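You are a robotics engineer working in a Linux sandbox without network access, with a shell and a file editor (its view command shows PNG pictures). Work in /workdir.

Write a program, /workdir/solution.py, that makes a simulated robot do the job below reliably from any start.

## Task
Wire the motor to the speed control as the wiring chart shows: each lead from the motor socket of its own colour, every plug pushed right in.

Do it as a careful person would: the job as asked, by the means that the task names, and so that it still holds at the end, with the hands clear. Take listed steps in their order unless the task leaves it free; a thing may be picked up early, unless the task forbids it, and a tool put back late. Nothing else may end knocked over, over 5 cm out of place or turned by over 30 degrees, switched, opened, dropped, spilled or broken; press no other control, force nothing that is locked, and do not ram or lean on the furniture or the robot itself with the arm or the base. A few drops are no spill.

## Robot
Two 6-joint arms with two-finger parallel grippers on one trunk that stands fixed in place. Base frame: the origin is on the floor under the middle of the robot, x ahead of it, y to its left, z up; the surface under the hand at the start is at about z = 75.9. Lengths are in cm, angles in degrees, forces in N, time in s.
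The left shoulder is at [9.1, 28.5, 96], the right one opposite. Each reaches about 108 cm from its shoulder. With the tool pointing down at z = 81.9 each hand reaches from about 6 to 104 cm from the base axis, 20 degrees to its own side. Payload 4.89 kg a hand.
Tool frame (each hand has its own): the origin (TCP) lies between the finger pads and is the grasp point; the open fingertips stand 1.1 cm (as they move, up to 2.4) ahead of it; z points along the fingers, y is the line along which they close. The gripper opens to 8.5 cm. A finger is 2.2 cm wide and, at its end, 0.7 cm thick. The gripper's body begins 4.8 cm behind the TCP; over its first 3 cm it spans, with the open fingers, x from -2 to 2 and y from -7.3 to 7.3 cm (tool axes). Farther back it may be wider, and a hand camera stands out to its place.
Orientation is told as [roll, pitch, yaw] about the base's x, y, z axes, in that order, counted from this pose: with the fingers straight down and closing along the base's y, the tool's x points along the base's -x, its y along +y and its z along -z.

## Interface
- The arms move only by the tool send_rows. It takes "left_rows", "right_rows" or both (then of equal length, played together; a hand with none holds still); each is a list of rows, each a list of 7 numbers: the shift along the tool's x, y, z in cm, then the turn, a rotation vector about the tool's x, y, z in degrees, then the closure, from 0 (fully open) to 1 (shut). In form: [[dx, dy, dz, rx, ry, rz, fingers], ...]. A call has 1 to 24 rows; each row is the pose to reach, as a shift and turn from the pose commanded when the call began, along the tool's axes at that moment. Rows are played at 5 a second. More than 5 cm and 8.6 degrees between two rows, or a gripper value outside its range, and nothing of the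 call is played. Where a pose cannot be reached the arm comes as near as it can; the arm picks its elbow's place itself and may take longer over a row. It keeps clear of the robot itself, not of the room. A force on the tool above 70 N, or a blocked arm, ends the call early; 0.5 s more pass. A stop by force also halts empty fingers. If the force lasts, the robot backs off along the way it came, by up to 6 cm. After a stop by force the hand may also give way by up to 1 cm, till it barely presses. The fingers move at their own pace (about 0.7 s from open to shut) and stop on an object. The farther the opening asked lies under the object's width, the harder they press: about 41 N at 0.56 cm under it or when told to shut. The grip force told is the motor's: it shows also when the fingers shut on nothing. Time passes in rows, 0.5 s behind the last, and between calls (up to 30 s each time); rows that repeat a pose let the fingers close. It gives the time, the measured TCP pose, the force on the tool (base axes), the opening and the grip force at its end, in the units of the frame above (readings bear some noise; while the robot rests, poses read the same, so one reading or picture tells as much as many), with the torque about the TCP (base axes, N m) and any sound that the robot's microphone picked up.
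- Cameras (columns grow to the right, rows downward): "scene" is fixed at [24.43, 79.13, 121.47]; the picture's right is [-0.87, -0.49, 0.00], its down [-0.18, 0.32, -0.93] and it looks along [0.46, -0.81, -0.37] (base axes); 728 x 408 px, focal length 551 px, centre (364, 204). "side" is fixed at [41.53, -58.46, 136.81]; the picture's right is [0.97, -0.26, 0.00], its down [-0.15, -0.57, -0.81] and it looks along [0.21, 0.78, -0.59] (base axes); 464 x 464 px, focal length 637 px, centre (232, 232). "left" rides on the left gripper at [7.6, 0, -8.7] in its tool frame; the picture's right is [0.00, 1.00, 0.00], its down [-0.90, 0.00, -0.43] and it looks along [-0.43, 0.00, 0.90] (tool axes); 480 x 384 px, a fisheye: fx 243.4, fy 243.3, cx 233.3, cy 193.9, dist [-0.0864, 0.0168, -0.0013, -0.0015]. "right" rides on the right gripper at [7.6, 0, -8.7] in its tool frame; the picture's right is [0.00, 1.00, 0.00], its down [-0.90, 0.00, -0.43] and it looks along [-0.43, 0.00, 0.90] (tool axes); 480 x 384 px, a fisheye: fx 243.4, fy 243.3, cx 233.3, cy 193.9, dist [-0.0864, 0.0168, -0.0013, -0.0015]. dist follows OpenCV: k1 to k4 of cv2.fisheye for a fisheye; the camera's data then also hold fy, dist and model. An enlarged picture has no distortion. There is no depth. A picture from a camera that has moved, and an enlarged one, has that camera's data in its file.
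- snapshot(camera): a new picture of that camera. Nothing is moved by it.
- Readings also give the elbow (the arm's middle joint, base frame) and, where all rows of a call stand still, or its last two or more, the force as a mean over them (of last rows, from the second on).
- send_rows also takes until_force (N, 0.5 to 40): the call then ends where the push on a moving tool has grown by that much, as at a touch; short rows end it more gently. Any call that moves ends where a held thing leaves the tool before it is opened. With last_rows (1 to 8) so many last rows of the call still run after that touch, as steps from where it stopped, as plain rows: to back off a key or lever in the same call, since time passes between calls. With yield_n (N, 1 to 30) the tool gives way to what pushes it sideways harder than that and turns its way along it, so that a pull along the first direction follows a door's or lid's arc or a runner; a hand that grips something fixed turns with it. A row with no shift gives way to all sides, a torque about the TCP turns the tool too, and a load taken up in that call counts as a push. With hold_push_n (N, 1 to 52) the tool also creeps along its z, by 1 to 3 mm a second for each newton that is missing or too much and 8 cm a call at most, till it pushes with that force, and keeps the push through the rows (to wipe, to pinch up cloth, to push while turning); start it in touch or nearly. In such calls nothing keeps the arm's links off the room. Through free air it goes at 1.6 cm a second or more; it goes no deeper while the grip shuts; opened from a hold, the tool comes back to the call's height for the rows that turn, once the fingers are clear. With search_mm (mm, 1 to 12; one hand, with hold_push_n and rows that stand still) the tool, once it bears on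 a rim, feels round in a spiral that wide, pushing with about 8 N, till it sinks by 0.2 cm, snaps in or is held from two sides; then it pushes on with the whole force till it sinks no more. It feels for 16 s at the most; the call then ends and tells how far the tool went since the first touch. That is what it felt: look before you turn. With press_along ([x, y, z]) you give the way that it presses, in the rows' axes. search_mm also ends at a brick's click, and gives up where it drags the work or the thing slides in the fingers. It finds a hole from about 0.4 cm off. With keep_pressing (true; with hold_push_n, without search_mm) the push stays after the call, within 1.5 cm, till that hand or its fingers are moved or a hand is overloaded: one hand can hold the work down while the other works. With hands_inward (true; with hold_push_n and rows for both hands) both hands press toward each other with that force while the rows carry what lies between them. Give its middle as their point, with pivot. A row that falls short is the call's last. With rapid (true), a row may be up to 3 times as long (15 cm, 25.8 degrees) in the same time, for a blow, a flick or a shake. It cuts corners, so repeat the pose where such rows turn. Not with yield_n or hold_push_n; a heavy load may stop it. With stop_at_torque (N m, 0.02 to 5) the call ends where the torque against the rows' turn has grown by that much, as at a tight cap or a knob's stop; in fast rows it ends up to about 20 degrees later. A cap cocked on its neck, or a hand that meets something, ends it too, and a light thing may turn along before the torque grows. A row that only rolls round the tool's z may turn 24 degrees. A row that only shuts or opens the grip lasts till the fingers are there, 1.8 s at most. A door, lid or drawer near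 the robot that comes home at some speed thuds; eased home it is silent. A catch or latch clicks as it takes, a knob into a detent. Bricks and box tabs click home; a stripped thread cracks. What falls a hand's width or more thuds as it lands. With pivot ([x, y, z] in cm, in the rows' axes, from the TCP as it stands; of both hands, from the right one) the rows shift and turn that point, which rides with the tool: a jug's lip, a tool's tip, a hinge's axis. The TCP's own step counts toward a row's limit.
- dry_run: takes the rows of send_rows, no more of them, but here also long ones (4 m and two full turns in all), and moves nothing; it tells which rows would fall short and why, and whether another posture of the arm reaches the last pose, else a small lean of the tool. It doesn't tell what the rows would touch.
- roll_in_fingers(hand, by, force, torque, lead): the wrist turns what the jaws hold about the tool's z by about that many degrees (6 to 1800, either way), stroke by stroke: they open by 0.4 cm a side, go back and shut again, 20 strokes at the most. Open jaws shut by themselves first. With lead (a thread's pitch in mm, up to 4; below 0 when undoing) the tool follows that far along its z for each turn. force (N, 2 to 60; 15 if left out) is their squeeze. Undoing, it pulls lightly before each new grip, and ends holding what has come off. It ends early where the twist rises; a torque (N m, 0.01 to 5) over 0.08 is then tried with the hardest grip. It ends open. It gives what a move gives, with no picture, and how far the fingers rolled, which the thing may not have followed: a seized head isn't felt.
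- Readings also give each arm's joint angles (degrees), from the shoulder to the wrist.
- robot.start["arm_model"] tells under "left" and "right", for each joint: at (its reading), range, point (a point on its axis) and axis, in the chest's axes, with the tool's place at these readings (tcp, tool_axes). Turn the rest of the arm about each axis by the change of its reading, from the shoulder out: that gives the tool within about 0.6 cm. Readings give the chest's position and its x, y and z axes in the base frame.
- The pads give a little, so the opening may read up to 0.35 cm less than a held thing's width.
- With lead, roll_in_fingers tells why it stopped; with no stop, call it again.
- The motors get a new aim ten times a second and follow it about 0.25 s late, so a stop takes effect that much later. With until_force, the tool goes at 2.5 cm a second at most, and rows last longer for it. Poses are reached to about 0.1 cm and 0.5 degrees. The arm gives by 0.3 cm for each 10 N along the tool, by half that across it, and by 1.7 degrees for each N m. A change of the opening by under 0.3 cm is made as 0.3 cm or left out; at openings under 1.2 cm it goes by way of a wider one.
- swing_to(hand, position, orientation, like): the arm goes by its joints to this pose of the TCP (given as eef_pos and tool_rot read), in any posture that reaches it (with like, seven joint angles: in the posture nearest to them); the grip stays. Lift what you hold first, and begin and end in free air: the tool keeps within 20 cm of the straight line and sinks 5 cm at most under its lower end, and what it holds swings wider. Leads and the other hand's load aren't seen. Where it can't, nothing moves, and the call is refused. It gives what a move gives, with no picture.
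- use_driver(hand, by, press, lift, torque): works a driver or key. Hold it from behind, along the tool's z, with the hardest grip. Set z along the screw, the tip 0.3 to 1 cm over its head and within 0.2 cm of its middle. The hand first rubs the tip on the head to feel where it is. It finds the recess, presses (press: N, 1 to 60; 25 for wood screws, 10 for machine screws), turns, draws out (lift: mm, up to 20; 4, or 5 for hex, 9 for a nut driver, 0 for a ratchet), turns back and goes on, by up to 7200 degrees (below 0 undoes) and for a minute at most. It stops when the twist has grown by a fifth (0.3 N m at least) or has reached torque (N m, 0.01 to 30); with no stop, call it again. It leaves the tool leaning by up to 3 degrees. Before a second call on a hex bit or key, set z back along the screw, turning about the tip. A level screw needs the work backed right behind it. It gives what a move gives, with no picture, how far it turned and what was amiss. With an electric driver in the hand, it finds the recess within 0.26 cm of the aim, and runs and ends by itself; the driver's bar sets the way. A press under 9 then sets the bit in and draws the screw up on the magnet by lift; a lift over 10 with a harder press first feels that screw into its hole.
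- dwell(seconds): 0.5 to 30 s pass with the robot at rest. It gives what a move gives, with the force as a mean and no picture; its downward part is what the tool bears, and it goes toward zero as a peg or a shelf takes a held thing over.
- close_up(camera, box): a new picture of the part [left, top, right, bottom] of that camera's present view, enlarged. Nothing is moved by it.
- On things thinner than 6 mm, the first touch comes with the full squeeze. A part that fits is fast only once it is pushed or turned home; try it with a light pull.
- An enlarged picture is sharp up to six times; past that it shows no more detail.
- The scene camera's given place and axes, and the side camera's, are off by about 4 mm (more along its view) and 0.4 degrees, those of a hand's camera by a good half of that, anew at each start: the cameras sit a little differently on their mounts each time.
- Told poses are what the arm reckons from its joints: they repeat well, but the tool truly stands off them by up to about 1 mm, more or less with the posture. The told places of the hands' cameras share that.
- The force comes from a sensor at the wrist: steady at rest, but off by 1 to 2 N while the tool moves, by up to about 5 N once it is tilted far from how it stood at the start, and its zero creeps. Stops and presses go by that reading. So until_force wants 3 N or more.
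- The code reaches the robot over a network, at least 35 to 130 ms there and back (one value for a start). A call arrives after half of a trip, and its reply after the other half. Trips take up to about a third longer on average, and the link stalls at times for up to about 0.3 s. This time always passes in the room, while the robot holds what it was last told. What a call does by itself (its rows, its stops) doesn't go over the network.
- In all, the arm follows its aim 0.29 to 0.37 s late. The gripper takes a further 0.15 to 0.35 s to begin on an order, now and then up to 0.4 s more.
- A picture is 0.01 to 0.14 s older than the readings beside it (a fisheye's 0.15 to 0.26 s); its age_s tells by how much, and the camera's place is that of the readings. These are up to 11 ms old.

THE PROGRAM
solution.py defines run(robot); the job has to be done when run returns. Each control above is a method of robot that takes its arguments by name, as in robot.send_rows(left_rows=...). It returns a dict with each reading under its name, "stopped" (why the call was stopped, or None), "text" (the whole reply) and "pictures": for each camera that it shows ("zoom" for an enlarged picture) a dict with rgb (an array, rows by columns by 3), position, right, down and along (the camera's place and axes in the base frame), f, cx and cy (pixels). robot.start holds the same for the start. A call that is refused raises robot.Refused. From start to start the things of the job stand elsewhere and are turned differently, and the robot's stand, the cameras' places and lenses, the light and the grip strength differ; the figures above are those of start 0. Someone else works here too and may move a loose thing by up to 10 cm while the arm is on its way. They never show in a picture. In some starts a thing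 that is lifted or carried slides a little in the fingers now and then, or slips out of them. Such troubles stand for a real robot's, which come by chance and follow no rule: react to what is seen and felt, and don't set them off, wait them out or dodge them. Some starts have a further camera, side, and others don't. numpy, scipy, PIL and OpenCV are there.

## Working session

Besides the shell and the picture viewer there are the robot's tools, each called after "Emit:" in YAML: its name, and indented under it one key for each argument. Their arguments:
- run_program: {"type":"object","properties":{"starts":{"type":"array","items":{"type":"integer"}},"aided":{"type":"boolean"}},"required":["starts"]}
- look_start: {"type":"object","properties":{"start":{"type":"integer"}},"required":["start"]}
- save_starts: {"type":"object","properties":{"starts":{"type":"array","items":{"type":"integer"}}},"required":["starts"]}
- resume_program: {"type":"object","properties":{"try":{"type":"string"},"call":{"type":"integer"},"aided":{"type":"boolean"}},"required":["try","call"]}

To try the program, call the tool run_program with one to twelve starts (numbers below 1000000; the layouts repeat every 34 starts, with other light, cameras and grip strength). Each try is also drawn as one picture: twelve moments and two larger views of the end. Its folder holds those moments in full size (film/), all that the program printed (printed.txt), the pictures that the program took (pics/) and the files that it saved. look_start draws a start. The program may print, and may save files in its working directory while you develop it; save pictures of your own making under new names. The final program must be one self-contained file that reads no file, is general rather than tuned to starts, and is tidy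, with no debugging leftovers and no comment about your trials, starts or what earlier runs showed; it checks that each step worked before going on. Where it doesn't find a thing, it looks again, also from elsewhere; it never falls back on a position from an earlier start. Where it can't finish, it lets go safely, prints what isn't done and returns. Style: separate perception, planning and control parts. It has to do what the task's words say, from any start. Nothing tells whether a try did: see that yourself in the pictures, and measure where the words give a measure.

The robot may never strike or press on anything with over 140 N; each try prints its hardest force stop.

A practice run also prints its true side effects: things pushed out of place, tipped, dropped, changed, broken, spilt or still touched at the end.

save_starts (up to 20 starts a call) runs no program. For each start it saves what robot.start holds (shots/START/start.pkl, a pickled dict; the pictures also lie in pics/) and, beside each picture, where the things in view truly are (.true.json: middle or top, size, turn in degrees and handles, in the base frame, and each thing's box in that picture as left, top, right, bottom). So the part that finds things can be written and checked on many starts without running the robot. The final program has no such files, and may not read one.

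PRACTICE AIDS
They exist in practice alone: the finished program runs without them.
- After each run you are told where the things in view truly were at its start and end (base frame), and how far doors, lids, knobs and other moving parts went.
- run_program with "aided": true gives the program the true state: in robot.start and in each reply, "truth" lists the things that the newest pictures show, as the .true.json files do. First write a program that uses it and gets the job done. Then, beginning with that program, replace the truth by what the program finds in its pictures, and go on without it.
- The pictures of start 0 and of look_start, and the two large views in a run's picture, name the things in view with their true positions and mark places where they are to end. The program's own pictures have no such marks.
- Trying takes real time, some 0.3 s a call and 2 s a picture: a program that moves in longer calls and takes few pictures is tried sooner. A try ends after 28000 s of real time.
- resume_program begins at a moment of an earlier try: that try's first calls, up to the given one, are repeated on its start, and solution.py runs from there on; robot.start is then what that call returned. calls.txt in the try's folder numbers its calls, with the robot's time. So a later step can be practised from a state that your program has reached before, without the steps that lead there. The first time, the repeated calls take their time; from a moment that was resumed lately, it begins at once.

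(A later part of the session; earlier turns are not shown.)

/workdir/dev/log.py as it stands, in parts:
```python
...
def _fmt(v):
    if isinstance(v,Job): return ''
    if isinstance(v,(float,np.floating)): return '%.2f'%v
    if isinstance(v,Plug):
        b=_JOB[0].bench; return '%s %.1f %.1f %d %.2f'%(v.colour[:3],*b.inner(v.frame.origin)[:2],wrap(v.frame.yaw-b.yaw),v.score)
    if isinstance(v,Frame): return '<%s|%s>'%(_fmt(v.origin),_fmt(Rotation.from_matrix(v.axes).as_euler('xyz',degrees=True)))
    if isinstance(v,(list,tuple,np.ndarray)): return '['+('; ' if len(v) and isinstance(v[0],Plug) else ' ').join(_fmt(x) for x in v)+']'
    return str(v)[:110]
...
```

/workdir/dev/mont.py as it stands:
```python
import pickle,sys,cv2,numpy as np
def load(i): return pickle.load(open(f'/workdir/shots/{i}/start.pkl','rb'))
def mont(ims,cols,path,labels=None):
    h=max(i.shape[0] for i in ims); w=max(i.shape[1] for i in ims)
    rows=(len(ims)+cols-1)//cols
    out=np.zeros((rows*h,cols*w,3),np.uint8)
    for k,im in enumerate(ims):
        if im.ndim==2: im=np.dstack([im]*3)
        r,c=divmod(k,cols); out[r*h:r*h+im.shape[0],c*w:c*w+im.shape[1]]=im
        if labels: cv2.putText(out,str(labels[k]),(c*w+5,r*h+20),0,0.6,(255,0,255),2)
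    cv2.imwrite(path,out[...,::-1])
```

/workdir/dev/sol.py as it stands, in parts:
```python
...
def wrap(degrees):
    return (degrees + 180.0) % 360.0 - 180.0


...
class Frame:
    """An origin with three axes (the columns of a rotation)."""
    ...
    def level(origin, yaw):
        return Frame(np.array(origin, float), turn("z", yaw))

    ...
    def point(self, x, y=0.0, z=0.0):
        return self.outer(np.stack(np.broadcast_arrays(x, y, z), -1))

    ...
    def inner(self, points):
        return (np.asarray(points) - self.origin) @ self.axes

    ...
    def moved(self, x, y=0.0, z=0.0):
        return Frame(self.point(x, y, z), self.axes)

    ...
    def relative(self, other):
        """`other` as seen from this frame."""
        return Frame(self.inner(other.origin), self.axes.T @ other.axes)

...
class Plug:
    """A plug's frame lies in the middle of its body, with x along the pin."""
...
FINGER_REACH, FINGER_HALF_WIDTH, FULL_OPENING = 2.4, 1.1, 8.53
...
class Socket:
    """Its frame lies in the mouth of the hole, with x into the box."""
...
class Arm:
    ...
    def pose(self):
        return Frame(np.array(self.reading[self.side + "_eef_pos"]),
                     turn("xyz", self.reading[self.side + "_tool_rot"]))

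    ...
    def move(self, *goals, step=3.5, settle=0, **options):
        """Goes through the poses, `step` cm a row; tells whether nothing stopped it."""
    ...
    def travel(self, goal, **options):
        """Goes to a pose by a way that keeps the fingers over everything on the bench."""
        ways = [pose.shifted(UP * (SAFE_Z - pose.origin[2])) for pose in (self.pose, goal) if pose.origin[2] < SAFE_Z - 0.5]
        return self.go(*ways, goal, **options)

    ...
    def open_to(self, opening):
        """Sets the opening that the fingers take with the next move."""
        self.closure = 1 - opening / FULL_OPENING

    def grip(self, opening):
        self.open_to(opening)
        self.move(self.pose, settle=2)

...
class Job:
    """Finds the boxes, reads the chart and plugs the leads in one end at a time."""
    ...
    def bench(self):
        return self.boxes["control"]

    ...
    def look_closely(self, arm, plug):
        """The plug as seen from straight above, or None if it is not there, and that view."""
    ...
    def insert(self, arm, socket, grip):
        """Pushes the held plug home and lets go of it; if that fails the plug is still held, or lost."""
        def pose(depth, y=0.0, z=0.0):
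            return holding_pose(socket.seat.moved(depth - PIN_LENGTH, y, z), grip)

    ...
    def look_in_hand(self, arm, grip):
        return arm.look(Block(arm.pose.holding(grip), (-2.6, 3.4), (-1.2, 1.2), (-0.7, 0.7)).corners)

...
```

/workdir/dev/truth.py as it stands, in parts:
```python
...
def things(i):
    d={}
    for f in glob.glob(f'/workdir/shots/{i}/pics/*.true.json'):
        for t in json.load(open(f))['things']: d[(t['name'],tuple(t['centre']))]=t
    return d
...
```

```bash
cd /workdir && cat dev/log.py dev/build.py dev/lp.py dev/lg.sh dev/truth.py dev/show.py; ls runs; ls dev
```

```text
import pickle as _pk, sys as _sys, time as _time
_N=[0]; _JOB=[None]; _LAST=[None]
def _fmt(v):
    if isinstance(v,Job): return ''
    if isinstance(v,(float,np.floating)): return '%.2f'%v
    if isinstance(v,Plug):
        b=_JOB[0].bench; return '%s %.1f %.1f %d %.2f'%(v.colour[:3],*b.inner(v.frame.origin)[:2],wrap(v.frame.yaw-b.yaw),v.score)
    if isinstance(v,Frame): return '<%s|%s>'%(_fmt(v.origin),_fmt(Rotation.from_matrix(v.axes).as_euler('xyz',degrees=True)))
    if isinstance(v,(list,tuple,np.ndarray)): return '['+('; ' if len(v) and isinstance(v[0],Plug) else ' ').join(_fmt(x) for x in v)+']'
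    return str(v)[:110]
_F=open('log.txt','w')
def log(*a):
    t=max(x.reading.get('t',0) for x in _JOB[0].arms)
    _F.write('%d #%d '%(t,_N[0]-1)+' '.join(_fmt(x) for x in a)+'\n'); _F.flush()
_init=Job.__init__
def _init2(self,robot):
    _JOB[0]=self
    class R:
        start=robot.start; Refused=robot.Refused
        def __getattr__(s,n):
            def f(**k):
                r=getattr(robot,n)(**k); _LAST[0]=r
                if n not in('close_up','snapshot'):
                    L=[l[:160] for l in r['text'].splitlines() if l.startswith('heard') or 'leant' in l or 'short' in l or 'blocked' in l or 'left the' in l]
                    if L: log('  !',*L)
                return r
            return f
    _init(self,R())
Job.__init__=_init2
_look=Arm.look
def _look2(self,points):
    p=_look(self,points); f=_sys._getframe(1)
    if f.f_code.co_name.startswith('<'): f=f.f_back
    tag=f.f_code.co_name; J=_JOB[0]; note={}
    while f is not None:
        for k,v in f.f_locals.items():
            if k in note: continue
            if k=='grip' and isinstance(v,Frame): note[k]=(v.origin,v.axes)
            if k=='socket' and isinstance(v,Socket): note[k]=(v.colour,v.frame.origin,v.frame.axes)
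            if k=='plug' and isinstance(v,Plug): note[k]=(v.colour,v.frame.origin,v.frame.axes)
        f=f.f_back
    d=dict(rgb=p.rgb.astype(np.uint8),origin=p.frame.origin,axes=p.frame.axes,told=(p.told.origin,p.told.axes),focal=p.focal,centre=p.centre,hand=(self.pose.origin,self.pose.axes),side=self.side,
           boxes={k:(b.origin,b.axes) for k,b in J.boxes.items()},points=np.array(points),note=note,t=self.reading.get('t'),opening=self.opening,truth=_LAST[0].get('truth'),
           sockets=[(s.box,s.colour,s.frame.origin,s.frame.axes,s.filled) for s in J.sockets])
    _pk.dump(d,open('%03d_%s.pkl'%(_N[0],tag),'wb')); _N[0]+=1
    return p
Arm.look=_look2
import glob,sys,re
t=''.join(open(f).read() for f in sorted(glob.glob('/workdir/src/*.py'))).rstrip()+'\n'
clean=''.join(l for l in t.splitlines(True) if not re.match(r'\s*log\(',l))
open('/workdir/dev/sol.py','w').write(clean)
if sys.argv[1:]:
    for f in sys.argv[1:]: t+='\n\n'+open(f).read()
else: t=clean
open('/workdir/solution.py','w').write(t)
import sys,pickle,glob,cv2,numpy as np,importlib
sys.path.insert(0,'/workdir/dev')
import sol
from sol import *
from mont import mont,load
def lp(f):
    d=pickle.load(open(f,'rb'))
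    p=Picture.__new__(Picture); p.rgb=d['rgb'].astype(np.float32); p.frame=Frame(d['origin'],d['axes']); p.told=Frame(*d['told']); p.focal=d['focal']; p.centre=d['centre']; p.dist=None
    p.hand=Frame(*d['hand']); p.d=d; p.boxes={k:Frame(*v) for k,v in d['boxes'].items()}
    return p
def u8(x): return np.clip(x,0,255).astype(np.uint8)
COL={'red':(255,0,0),'blue':(0,0,255),'yellow':(255,200,0),'black':(0,160,0),'white':(255,0,255)}
def draw_view(v,plugs,sc=1):
    im=u8(v.flat).copy(); im[~v.seen]//=2
    im=cv2.resize(im,None,fx=sc,fy=sc,interpolation=cv2.INTER_CUBIC)
    def px(P): return np.round((((v.frame.inner(P)[...,:2]-v.corner)/v.step+0.5)*sc-0.5)[...,::-1]*16).astype(np.int32)
    for p in plugs:
        cv2.polylines(im,[px(p.frame.point([-1.5,1.5,1.5,-1.5],[-.85,-.85,.85,.85]))],True,COL[p.colour],1,cv2.LINE_AA,4)
        cv2.polylines(im,[px(p.frame.point([2.9,3.6]))],False,COL[p.colour],1,cv2.LINE_AA,4)
    return im
grep -v "plugs \|close \|survey" $1/log.txt | cut -c1-170 | awk '/NEXT/{printf "\n"} {printf "%s | ", $0}' | sed 's/[0-9]* #[0-9]* \(grasp\|down\|grip\|carry\|hole\|probe\|push\|held\|  !\)/\1/g; s/carry True 1.[0-9]* None | //g; s/  ! heard: snap | //g'; echo
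import json,glob,pickle,numpy as np
def things(i):
    d={}
    for f in glob.glob(f'/workdir/shots/{i}/pics/*.true.json'):
        for t in json.load(open(f))['things']: d[(t['name'],tuple(t['centre']))]=t
    return d
def bench(i):
    c=pickle.load(open('/workdir/dev/charts.pkl','rb'))[i]['side']
    yaw=round(c[1]/45)*45
    o=c[0].copy()
    if yaw==0: o[0]=round((o[0]-0.3-77.5)/5)*5+77.5; o[1]=round((o[1]-19.5)/5)*5+19.5
    else: o[:2]-=0.5*np.array([np.cos(np.radians(yaw)),np.sin(np.radians(yaw))])
    return o,yaw
import sys,pickle,glob,cv2,numpy as np
sys.path.insert(0,'/workdir/dev')
from mont import mont
# show.py run cols scale names...
run=sys.argv[1]; cols=int(sys.argv[2]); sc=float(sys.argv[3])
ims=[];lab=[]
for n in sys.argv[4:]:
    for f in sorted(glob.glob(f'{run}/{n}')):
        if f.endswith('.pkl'):
            d=pickle.load(open(f,'rb'))
            im=d['rgb'] if 'rgb' in d else list(d['pictures'].values())[0]['rgb']
        else: im=cv2.imread(f)[...,::-1]
        ims.append(cv2.resize(im,None,fx=sc,fy=sc,interpolation=cv2.INTER_AREA if sc<1 else cv2.INTER_CUBIC)); lab.append(f.split('/')[-1][:-4])
mont(ims,cols,'/workdir/v/a.png',lab)
003_start0
004_start0
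005_start0
006_start0
007_start0
008_start1
009_start0
009_start4
010_start0
010_start13
010_start4
010_start8
base.py
build.py
charts.pkl
collect1.py
geo.py
lg.sh
log.py
lp.py
mont.py
show.py
sol.py
truth.py
```

```bash
cd /workdir && sed -n 30,75p runs/010_start4/calls.txt | cut -c1-260; sh dev/lg.sh runs/010_start4 | head -60 | cut -c1-220
```

```text
30 53.5 s close_up
31 56.8 s send_rows
32 59.6 s send_rows
33 61.7 s send_rows
34 62.8 s send_rows
35 65.3 s send_rows
36 65.4 s close_up
37 65.5 s close_up
38 65.6 s close_up
39 70.4 s send_rows
40 70.5 s close_up
41 74.9 s send_rows
42 77.5 s send_rows
43 79.2 s send_rows
44 80.3 s send_rows
45 83.0 s send_rows
46 83.1 s close_up
47 83.2 s close_up
48 83.3 s close_up
49 88.0 s send_rows
50 88.1 s close_up
51 92.3 s send_rows
52 94.8 s send_rows
53 99.1 s send_rows
54 100.2 s send_rows
55 103.3 s send_rows
56 103.4 s close_up
57 103.5 s close_up
58 103.7 s close_up
59 108.7 s send_rows
60 108.8 s close_up
61 113.2 s send_rows
62 115.7 s send_rows
63 119.6 s send_rows
64 120.7 s send_rows
65 123.4 s send_rows
66 123.5 s close_up
67 123.6 s close_up
68 123.7 s close_up
69 128.6 s send_rows
70 128.7 s close_up
71 133.2 s send_rows
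72 135.8 s send_rows
73 138.4 s send_rows
74 139.6 s send_rows
75 142.6 s send_rows
14 #3 fit right [0.05 0.04 0.05 0.09 -0.04 -0.02] 0.18 | 14 #3 control [61.57 -41.00 75.94] -45.22 [black yellow red blue white] 0.97 | 23 #6 fit right [0.04 0.05 0.05 0.12 -0.04 -0.03] 0.17 | 23 #6 motor [45.30 -57.25 7
26 #9 NEXT  [yel -14.6 -3.7 90 1.07] control 0 | grasp [2.40 0.00 [0.25 0.00 -2.22]] | down [-0.02 0.01 0.02] False | grip 1.33 23.10 | hole 0.00 -0.02 1.25 | probe 0 0 [0.47 -0.05 -0.02] False | push [1.44 -0.04 -0.04] 
65 #15 NEXT  [red -1.2 3.9 92 0.92] control 0 | grasp None | 77 #16 touch [-0.04 0.03 -0.02] | 79 #16 dragged [1.15 0.04 -0.04] [-1.10 0.40 2.40] stopped in row 6 (right hand): the force on the tool passed its limit at 7
83 #19 NEXT  [red -1.2 -36.7 -85 0.76] motor 0 | grasp None | 94 #20 touch [-0.03 0.00 0.03] | 99 #20 dragged [5.26 0.05 0.66] [0.30 -0.30 0.80] None | 
103 #23 NEXT  [red -1.8 4.1 93 0.87] control 1 | grasp None | 115 #24 touch [-0.05 0.05 -0.01] | 119 #24 dragged [4.65 0.03 -0.14] [-0.90 -2.70 9.50] None | 
123 #27 NEXT  [red -3.9 -36.7 -92 0.93] motor 1 | grasp None | 135 #28 touch [-0.01 0.01 0.01] | 138 #28 dragged [2.65 -0.01 0.02] [2.60 -1.60 6.40] None | 
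142 #31 NEXT  [red -4.9 4.1 97 0.97] control 2 | grasp [2.40 0.79 [0.25 -0.00 -2.22]] | down [0.00 0.04 -0.04] False | grip 1.33 22.90 | hole 0.01 -0.01 1.22 | probe 0 0 [0.41 -0.04 -0.17] False | push [1.42 -0.05 -0.17]
181 #37 NEXT  [red -5.0 -32.2 -69 1.13] motor 2 | grasp [2.40 0.53 [0.25 0.00 -2.22]] | down [-0.03 -0.03 -0.50] True | 
197 #41 NEXT  [bla -10.9 4.8 88 0.89] control 0 | grasp [2.40 0.00 [0.25 0.00 -2.22]] | down [-0.03 0.01 -0.00] False | grip 1.33 22.80 | hole 0.00 -0.02 1.27 | probe 0 0 [0.46 -0.07 -0.07] False | push [1.52 -0.02 -0.12
237 #47 NEXT  [blu -6.0 10.7 90 1.06] control 0 | grasp [2.40 0.14 [0.25 -0.00 -2.22]] | down [0.01 0.03 0.03] False | grip 1.33 23.00 | hole -0.01 -0.03 1.22 | probe 0 0 [0.42 -0.06 -0.06] False | push [1.37 -0.02 -0.16
276 #53 NEXT  [blu -7.9 -29.8 -81 1.04] motor 0 | grasp [1.90 1.66 [0.70 -0.00 -2.22]] | down [-0.07 -0.05 -0.08] False | grip 1.27 22.60 | hole 0.01 -0.02 1.21 | probe 0 0 [0.40 -0.02 -0.12] False | push [1.43 -0.04 -0.
317 #59 NEXT  [whi -9.0 13.5 88 0.72] control 0 | grasp [2.40 0.02 [0.25 0.00 -2.22]] | down [-0.01 -0.05 0.07] False | grip 1.33 22.30 | hole -0.02 -0.04 1.26 | probe 0 0 [0.49 -0.05 -0.09] False | push [1.55 -0.03 -0.1
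355 #65 NEXT  [whi -13.5 -26.2 -97 0.82] motor 0 | grasp [2.40 0.61 [0.70 -0.00 -2.22]] | down [-0.00 -0.01 0.05] False | grip 1.33 22.90 | hole -0.01 -0.04 1.29 | probe 0 0 [0.45 -0.04 -0.03] False | push [1.45 -0.04 -0
393 #71 NEXT  [bla -14.6 -37.8 -79 0.96] motor 0 | grasp [2.40 1.96 [0.25 0.00 -2.29]] | down [-0.10 -0.06 0.02] False | grip 1.40 22.40 | hole 0.01 -0.01 1.11 | probe 0 0 [0.37 -0.02 -0.06] True | push [1.70 -0.03 -0.07
433 #77 NEXT  [red -5.0 -32.2 -62 1.03] motor 3 | grasp [2.40 0.49 [0.25 -0.00 -2.22]] | down [-0.06 0.02 0.01] False | grip 1.36 22.60 | hole 0.01 -0.06 1.19 | probe 0 0 [0.49 -0.03 -0.03] False | push [1.49 -0.03 -0.10
472 #83 NEXT  [yel -9.9 -34.9 -68 1.07] motor 0 | grasp [2.40 0.00 [0.25 0.00 -2.22]] | down [-0.08 -0.08 0.00] False | grip 1.33 23.00 | hole 0.01 -0.02 1.24 | probe 0 0 [0.50 -0.07 -0.06] False | push [1.55 -0.04 -0.15
```

```bash
cd /workdir && cat > /tmp/near.py <<'E'
import sys; sys.path.insert(0,'/workdir/dev')
from truth import *
from sol import *
for i in range(24):
    o,yaw=bench(i); B=Frame.level([o[0],o[1],75.9],yaw)
    out=[]
    for (n,c),t in things(i).items():
        if 'plug' in n:
            p=B.inner(c)
            if p[0]>-5.6: out.append('%s %.1f %.1f %d'%(n[:3],p[0],p[1],wrap((t['turn'][-1] if isinstance(t['turn'],list) else t['turn'])-yaw)))
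    print(i,yaw,np.round(o[:2],1),'; '.join(out))
print(list(things(0).values())[0])
E
python3 /tmp/near.py; ls runs/010_start0 | head -20
```

```text
000_find_boxes.pkl
001_survey.pkl
002_survey.pkl
003_survey.pkl
004_survey.pkl
005_survey.pkl
006_survey.pkl
007_find_plugs.pkl
008_find_plugs.pkl
009_find_plugs.pkl
010_look_closely.pkl
011_look_in_hand.pkl
012_look_at_hole.pkl
013_find_plugs.pkl
014_find_plugs.pkl
015_find_plugs.pkl
016_look_closely.pkl
017_look_in_hand.pkl
018_look_at_hole.pkl
019_find_plugs.pklTraceback (most recent call last):
  File "/tmp/near.py", line 10, in <module>
    if p[0]>-5.6: out.append('%s %.1f %.1f %d'%(n[:3],p[0],p[1],wrap((t['turn'][-1] if isinstance(t['turn'],list) else t['turn'])-yaw)))
                                                                                                  ~^^^^^^^^
KeyError: 'turn'
```

```bash
cd /workdir && rm -f v/a.png && python3 dev/show.py runs/010_start0 3 1.0 '01*look_in_hand.pkl' '01[0-9]_look_closely.pkl' '02*look_in_hand.pkl' && ls v/a.png
```

```text
v/a.png
```

View /workdir/v/a.png

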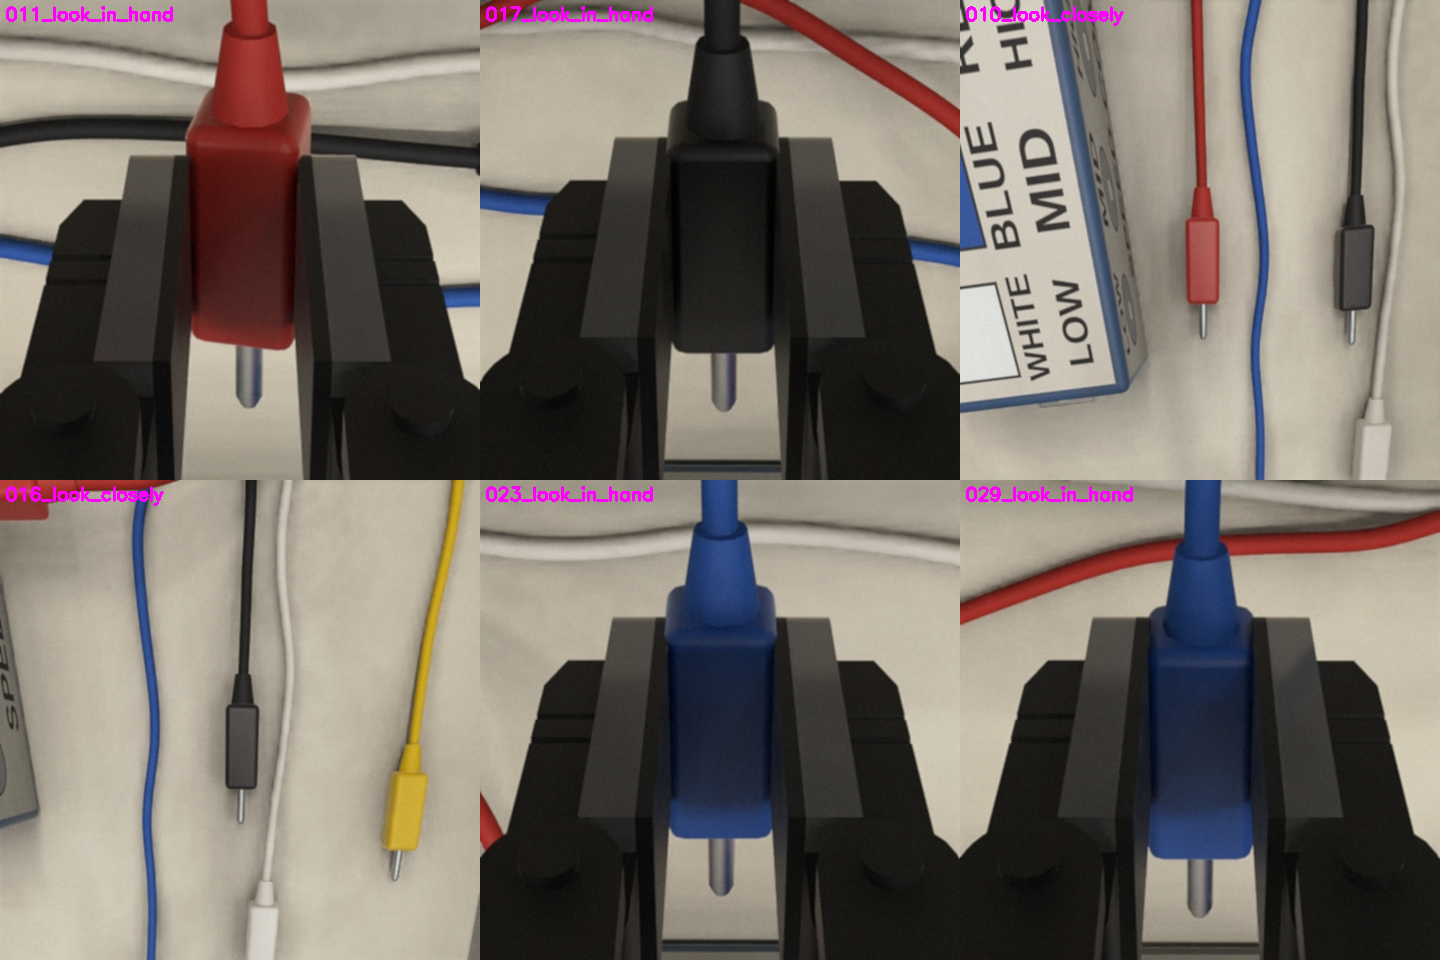

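```bash
cd /workdir && python3 -c "
import sys; sys.path.insert(0,'dev')
from truth import *
for t in list(things(0).values())[:3]: print(t)
print(sorted({k[0] for k in things(0)}))"
```

```text
{'name': 'yellow patch lead', 'centre': [61.5, 8.6, 76.2], 'corners': [[60.9, -9.4, 76.5], [62.1, 26.6, 76.5], [62.1, 26.6, 76.5], [60.9, -9.4, 76.5]], 'top_z': 76.5, 'box': [30, 171, 157, 183]}
{'name': 'yellow plug', 'centre': [62.1, 29.1, 76.5], 'size': [1.3, 1.3, 5.4], 'yaw': 67.0, 'tilt': 90, 'foot_top_z': [75.9, 77.2], 'box': [157, 173, 187, 184]}
{'name': 'yellow plug', 'centre': [60.8, -11.9, 76.5], 'size': [1.3, 1.3, 5.4], 'yaw': -87.0, 'tilt': 90, 'foot_top_z': [75.9, 77.2], 'box': [19, 175, 30, 182]}
['black patch lead', 'black plug', 'blue patch lead', 'blue plug', 'red patch lead', 'red plug', 'white patch lead', 'white plug', 'yellow patch lead', 'yellow plug']
```

```bash
cd /workdir && sed -i "s/wrap((t\['turn'\].*-yaw)))/wrap(t['yaw']-yaw)))/" /tmp/near.py && python3 /tmp/near.py | head -24; cat dev/base.py | head -60
```

```text
0 0 [77.5 19.5] blu -3.8 19.3 130; red -2.7 6.1 102; red -5.5 -34.8 -102
1 0 [82.5 14.5] blu -0.9 -17.6 -79; red -4.1 8.0 84; red -1.3 -32.7 -101
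2 0 [77.5 19.5] blu -2.5 22.5 118; blu -0.8 -18.5 -93; red -3.7 11.6 99; red -1.5 -29.4 -93
3 0 [72.5 19.5] whi -1.6 14.0 8; red -3.7 4.2 -7; red -3.5 -36.8 -7
4 -45 [ 61.6 -41.5] red -1.5 4.7 55; red -1.9 -36.4 -125
5 0 [77.5  9.5] blu -1.2 19.2 142; blu -0.7 -21.9 -133; red -1.9 10.1 91; red -1.9 -30.7 -99
6 0 [77.5  4.5] blu -3.7 15.0 121; blu -0.8 -25.9 -101; red -4.1 4.5 94; red -5.2 -36.5 -97
7 0 [87.5  9.5] whi -3.1 21.4 52; red -1.2 14.0 88; red -2.2 -26.9 -106
8 0 [82.5  4.5] blu 0.4 19.4 132; red -2.7 7.4 88; red -1.6 -33.6 -86
9 45 [47.6 54.5] blu -0.9 15.2 159; blu -5.5 -25.3 -94; red -3.6 8.0 153; red -4.2 -32.9 -164
10 0 [82.5 -0.5] blu -5.6 -20.2 -104; red -1.6 9.9 90
11 0 [82.5  4.5] blu -0.9 -19.0 -117; red -3.0 4.5 86; red -1.9 -35.8 -118
12 0 [77.5 14.5] whi -1.8 17.6 47; red -1.8 6.0 90; red -5.1 -34.9 -101
13 0 [87.5 -0.5] blu -4.6 19.8 114; red -1.2 6.3 90; red -5.0 -34.5 -101
14 0 [87.5  9.5] red -2.4 10.5 96; red -2.3 -30.5 -96
15 0 [77.5  9.5] red -3.2 10.6 97; red -2.0 -30.3 -94
16 0 [87.5  9.5] blu -1.3 19.9 87; red -4.5 6.1 91; red -4.0 -34.9 50
17 0 [82.5  4.5] yel -3.1 -42.2 -58; blu -2.5 16.0 113; blu -5.4 -24.8 -136; red -5.1 7.4 96; red -4.0 -33.6 -80
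18 0 [77.5  9.5] blu 1.6 21.2 117; blu -3.4 -19.5 -118; red -3.9 3.0 90
19 45 [48.4 54.9] red -1.6 7.5 94; red -2.9 -33.4 -98
20 0 [82.5 19.5] bla -4.2 19.2 128; red -2.5 4.6 97; red -1.4 -36.4 -94
21 0 [77.5 -0.5] blu -0.1 15.8 127; red -4.8 2.9 104; red -2.1 -37.8 -108
22 0 [82.5 -0.5] red -1.3 10.8 95; red -1.5 -30.2 -96
23 0 [82.5 14.5] blu -5.2 14.7 91; blu -1.0 -25.5 -48; red -1.6 9.4 76; red -4.8 -31.1 -112
import numpy as np, pickle, time, os
from scipy.spatial.transform import Rotation as Rot
R0=np.diag([-1.,1.,-1.])
def rot_of(rpy): return Rot.from_euler('xyz',rpy,degrees=True).as_matrix()@R0
class X:
    def __init__(s,robot):
        s.r=robot; s.last=robot.start; s.n=0
        s.cmd={h:(np.array(s.last[h+'_eef_pos']),rot_of(s.last[h+'_tool_rot'])) for h in('left','right')}
        s.g={'left':0.,'right':0.}
    def rows(s,h,p,R,g,step=4.,dstep=8.):
        p0,Ra=s.cmd[h]; d=Ra.T@(np.array(p)-p0); rv=Rot.from_matrix(Ra.T@R).as_rotvec(degrees=True)
        n=int(max(1,np.ceil(np.linalg.norm(d)/step),np.ceil(np.linalg.norm(rv)/dstep)))
        return [[*map(float,d*k/n),*map(float,rv*k/n),g] for k in range(1,n+1)]
    def move(s,h,p,rpy=None,g=None,step=4.,hold=0,**kw):
        R=s.cmd[h][1] if rpy is None else rot_of(rpy)
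        g=s.g[h] if g is None else g
        rows=s.rows(h,p,R,g,step); rows+= [rows[-1]]*hold
        t=time.time()
        s.last=s.r.send_rows(**{h+'_rows':rows},**kw); s.g[h]=g
        s.cmd[h]=(np.array(p,float),R)
        L=s.last
        print('move',h,np.round(p,2),len(rows),'->',L['t'],L[h+'_eef_pos'],L[h+'_tool_rot'],'F',L[h+'_wrist_force'],L[h+'_moment'],'w',L[h+'_grip_width'],L[h+'_grasp_force'],(L['stopped'] or '')[:20],[l for l in L['text'].split(chr(10)) if not l.startswith(('left','right','chest','t:','stopped'))])
        if L['stopped']:
            s.cmd[h]=(np.array(L[h+'_eef_pos']),R)
        return L
    def save(s,L,name):
        pickle.dump(L,open('%02d_%s.pkl'%(s.n,name),'wb')); s.n+=1
    def snap(s,cam,name):
        t=time.time(); L=s.r.snapshot(camera=cam); s.save(L,name); print('snap',L.get('t'),'real %.1f'%(time.time()-t)); return L
    def zoom(s,cam,box,name):
        t=time.time(); L=s.r.close_up(camera=cam,box=box); s.save(L,name); return L
```

```bash
cd /workdir && cat > dev/exph.py <<'E'
import pickle
def harness(robot,start,pkl):
    s=pickle.load(open(f'/workdir/shots/{start}/start.pkl','rb'))
    class R:
        Refused=robot.Refused
        def __getattr__(_,n): return getattr(robot,n)
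    r=R(); r.start=s
    J=Job(r); d=pickle.load(open(pkl,'rb'))
    now=robot.dwell(seconds=0.5)
    for a in J.arms: a.reading=now; a.closure=1-min(a.opening/FULL_OPENING,1)
    J.boxes={k:Frame(*v) for k,v in d['boxes'].items()}
    J.sockets=[Socket(b,c,Frame(o,a),f) for b,c,o,a,f in d['sockets']]
    arm=[a for a in J.arms if a.side==d['side']][0]
    rel=Frame(*d['told']).relative(Frame(d['origin'],d['axes']))
    arm.mount_error=np.concatenate([rel.origin,Rotation.from_matrix(rel.axes).as_rotvec(degrees=True)])
    J.workers=[arm]; J.active=arm
    return J,arm
def st(J,arm,tag):
    p=J.bench.relative(arm.pose)
    print(tag,_fmt(p),'F',arm.force,'w',arm.opening,arm.reading[arm.side+'_grasp_force'],(arm.reading['stopped'] or '')[:60])
E
cat > /tmp/e1.py <<'E'
def run(robot):
    J,arm=harness(robot,4,'/workdir/runs/010_start4/016_look_closely.pkl')
    B=J.bench
    plug,view=J.look_closely(arm,Plug('red',Frame.level(B.point(-1.2,3.9,0.65),B.yaw+92),1))
    x,y,_=B.inner(plug.frame.origin); print(x,y,wrap(plug.frame.yaw-B.yaw))
    at=lambda h,dx=0: Frame.level(B.point(min(x,-1.75)+dx,y,h+FINGER_REACH),B.yaw)
    arm.open_to(3.9)
    arm.travel(at(2.0)); st(J,arm,'above')
    arm.move(at(0.6),step=0.15,until_force=4); st(J,arm,'down')
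    J.look_in_hand(arm,Frame.level([0,0,-2.4],90))
    arm.grip(0); st(J,arm,'grip')
    J.look_in_hand(arm,Frame.level([0,0,-2.4],90))
    arm.move(arm.pose.moved(-0.5,0,1.5),arm.pose.moved(-6,0,1.5),step=0.5,until_force=8,settle=2); st(J,arm,'moved')
    J.look_in_hand(arm,Frame.level([0,0,-2.4],90))
E
python3 dev/build.py dev/log.py dev/exph.py /tmp/e1.py
```

```text
(no output)
```

Emit:
resume_program:
  try: "010_start4"
  call: 40

```text
start 4: the program ran to its end; ended at 86 s after 10 calls; force stops 0; side effects: patch red lead a is still touched; picture: runs/011_start4/film.png
truly, at the start (base frame, cm): yellow patch lead middle [37.2, -50.0, 76.3]; yellow plug middle [48.6, -33.2, 76.5], turned 51.0 degrees; yellow plug middle [25.6, -66.7, 76.5], turned -61.0 degrees; white patch lead middle [49.6, -39.2, 76.2]; white plug middle [64.4, -25.0, 76.5], turned -61.0 degrees; white plug middle [34.1, -52.5, 76.6], turned -145.0 degrees; black patch lead middle [41.4, -42.6, 76.2]; black plug middle [57.1, -29.6, 76.5], turned 27.0 degrees; black plug middle [26.1, -56.1, 76.5], turned -146.0 degrees; blue patch lead middle [50.3, -43.8, 76.2]; blue plug middle [64.6, -29.1, 76.5], turned 73.0 degrees; blue plug middle [36.0, -58.5, 76.5], turned -149.0 degrees; red patch lead middle [49.1, -51.6, 76.2]; red plug middle [63.8, -37.2, 76.5], turned 10.0 degrees; red plug middle [34.5, -65.9, 76.5], turned -170.0 degrees
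truly, at the end (base frame, cm): yellow patch lead middle [41.5, -45.6, 77.2]; yellow plug middle [58.1, -42.6, 79.9], turned -4.0 degrees; yellow plug middle [29.4, -60.8, 76.5], turned 155.0 degrees; white patch lead middle [49.2, -38.7, 76.2]; white plug middle [64.4, -25.0, 76.5], turned 38.0 degrees; white plug middle [32.6, -50.4, 76.6], turned -148.0 degrees; black patch lead middle [41.4, -42.6, 76.2]; black plug middle [57.1, -29.6, 76.5], turned 27.0 degrees; black plug middle [26.1, -56.1, 76.5], turned 165.0 degrees; blue patch lead middle [50.3, -43.8, 76.2]; blue plug middle [64.6, -29.1, 76.5], turned 71.0 degrees; blue plug middle [36.0, -58.5, 76.5], turned -147.0 degrees; red patch lead middle [47.5, -49.5, 76.4]; red plug middle [59.5, -33.0, 77.9], turned -138.0 degrees; red plug middle [34.9, -65.6, 76.5], turned 89.0 degrees; meter switch middle [74.7, -54.9, 78.2], turned to 0.0 degrees (shut 0.0, open 90.0)
truly, parts that move: meter switch turns from 0 (shut) to 90 (open) degrees: 0 at the start, 0 to 0 on the way, 0 at the end
-1.0015178144642773 3.9469555324212586 89.16674089431763
above <[-1.74 3.96 4.32]|[0.20 -0.30 0.02]> F [ 0.2 -0.2  1.5] w 3.93 0.0 
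down <[-1.72 3.97 3.22]|[0.00 0.10 0.02]> F [ 0.4 -0.7  1.5] w 3.93 0.5 stopped in row 9 (right hand): the force on the tool changed
grip <[-1.71 3.99 3.43]|[-0.20 0.00 0.02]> F [ 0.  -0.6  5.5] w 3.0 22.8 
moved <[-7.71 3.92 4.70]|[0.00 0.10 0.02]> F [ 0.3 -0.5 -0.1] w 3.0 22.9
```

```bash
cd /workdir && rm -f v/a.png && python3 dev/show.py runs/011_start4 4 0.8 '*.pkl' && ls v/a.png
```

```text
v/a.png
```

View /workdir/v/a.png

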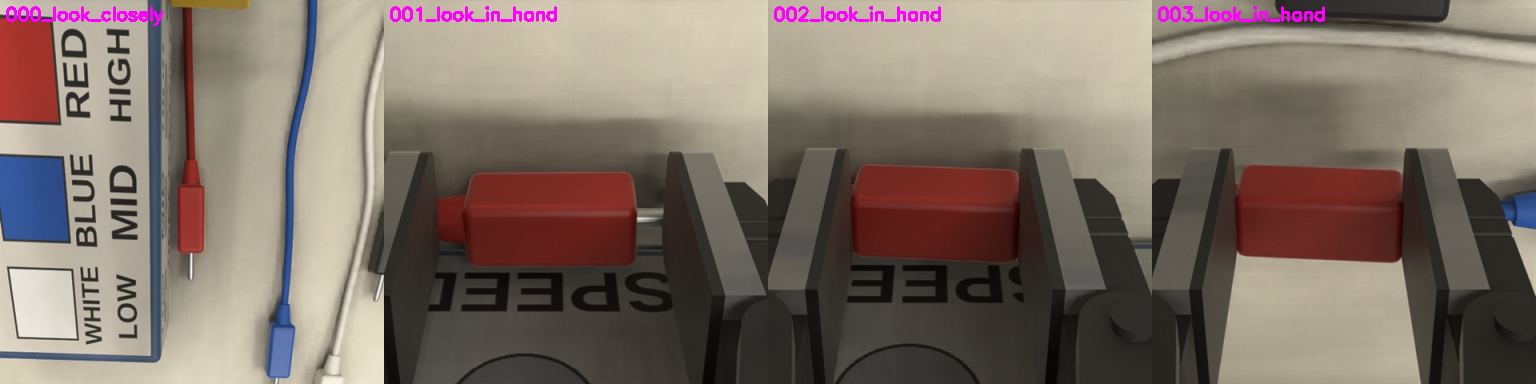

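```bash
cd /workdir
cat /tmp/h.py; python3 /tmp/h.py 'runs/010_start13' 2>&1 | tail -15
```

```text
import sys,time; sys.path.insert(0,'/workdir/dev')
from lp import *
ims=[];lab=[]
for f in sorted(glob.glob(sys.argv[1]+'/*in_hand.pkl')):
    p=lp(f); g0=Frame(*p.d['note']['grip']); g,cl=fit_held(p,p.hand,g0)
    pitch=Rotation.from_matrix(g.axes).as_euler('xyz',degrees=True)[1]
    s,n,c=sol.DEBUG; col=p.d['note']['socket'][0]
    tr=''
    if p.d['truth']:
        T=[p.hand.inner(t['centre']) for t in p.d['truth'] if t['name']==col+' plug']; T=min(T,key=np.linalg.norm) if T else None
        if T is not None: tr=np.round(g.point(0.2)-T,2)
    print(f[9:-17],p.d['side'][0],col[:3],'dx %.2f y %.2f dz %.2f p %.1f'%(*(g.origin-g0.origin),pitch),'pin %.3f len %.3f'%((s-n)[0]-(s-n)[1],(s-n)[1]-(s-n)[2]),np.round(c,2),tr)
    im=u8(p.rgb).copy()
    for u in s: cv2.line(im,*[tuple(np.round(p.project(p.hand.point(u,g.origin[1]+y,g0.origin[2]))).astype(int).tolist()) for y in(-.5,.5)],(0,255,0),1)
    ims.append(cv2.resize(im[40:,150:330],None,fx=.7,fy=.7,interpolation=cv2.INTER_AREA)); lab.append(f[14:-17])
mont(ims,13,'v/a.png',lab)
start13/014 r bla dx -0.03 y 0.05 dz 0.01 p -0.3 pin 0.011 len 0.008 [1.46 1.22 1.19] [-0.03  0.05  0.  ]
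start13/032 r blu dx -0.05 y -0.02 dz 0.01 p -0.3 pin 0.011 len 0.010 [1.5  1.21 1.17] [-0.02 -0.05 -0.03]
start13/038 r red dx -0.08 y -0.00 dz 0.01 p -0.2 pin 0.008 len 0.003 [1.48 1.19 1.15] [-0.05 -0.02  0.04]
start13/044 l blu dx 0.02 y 0.01 dz -0.02 p -4.1 pin 0.155 len 0.049 [1.42 1.2  1.15] [-0.05  0.03  0.05]
start13/050 r bla dx -0.10 y 0.02 dz 0.02 p -0.6 pin 0.023 len 0.012 [1.44 1.25 1.18] [-0.02 -0.02 -0.04]
start13/056 r whi dx -0.10 y -0.02 dz 0.02 p 0.4 pin -0.015 len -0.001 [1.43 0.93 0.84] [-0.06  0.01  0.03]
start13/062 r yel dx -0.02 y -0.02 dz 0.01 p -2.8 pin 0.104 len 0.046 [1.42 1.2  1.05] [-0.01  0.   -0.02]
start13/068 r yel dx -0.14 y 0.01 dz -0.01 p -0.4 pin 0.022 len -0.009 [1.36 1.21 1.15] [-0.03  0.03 -0.03]
```

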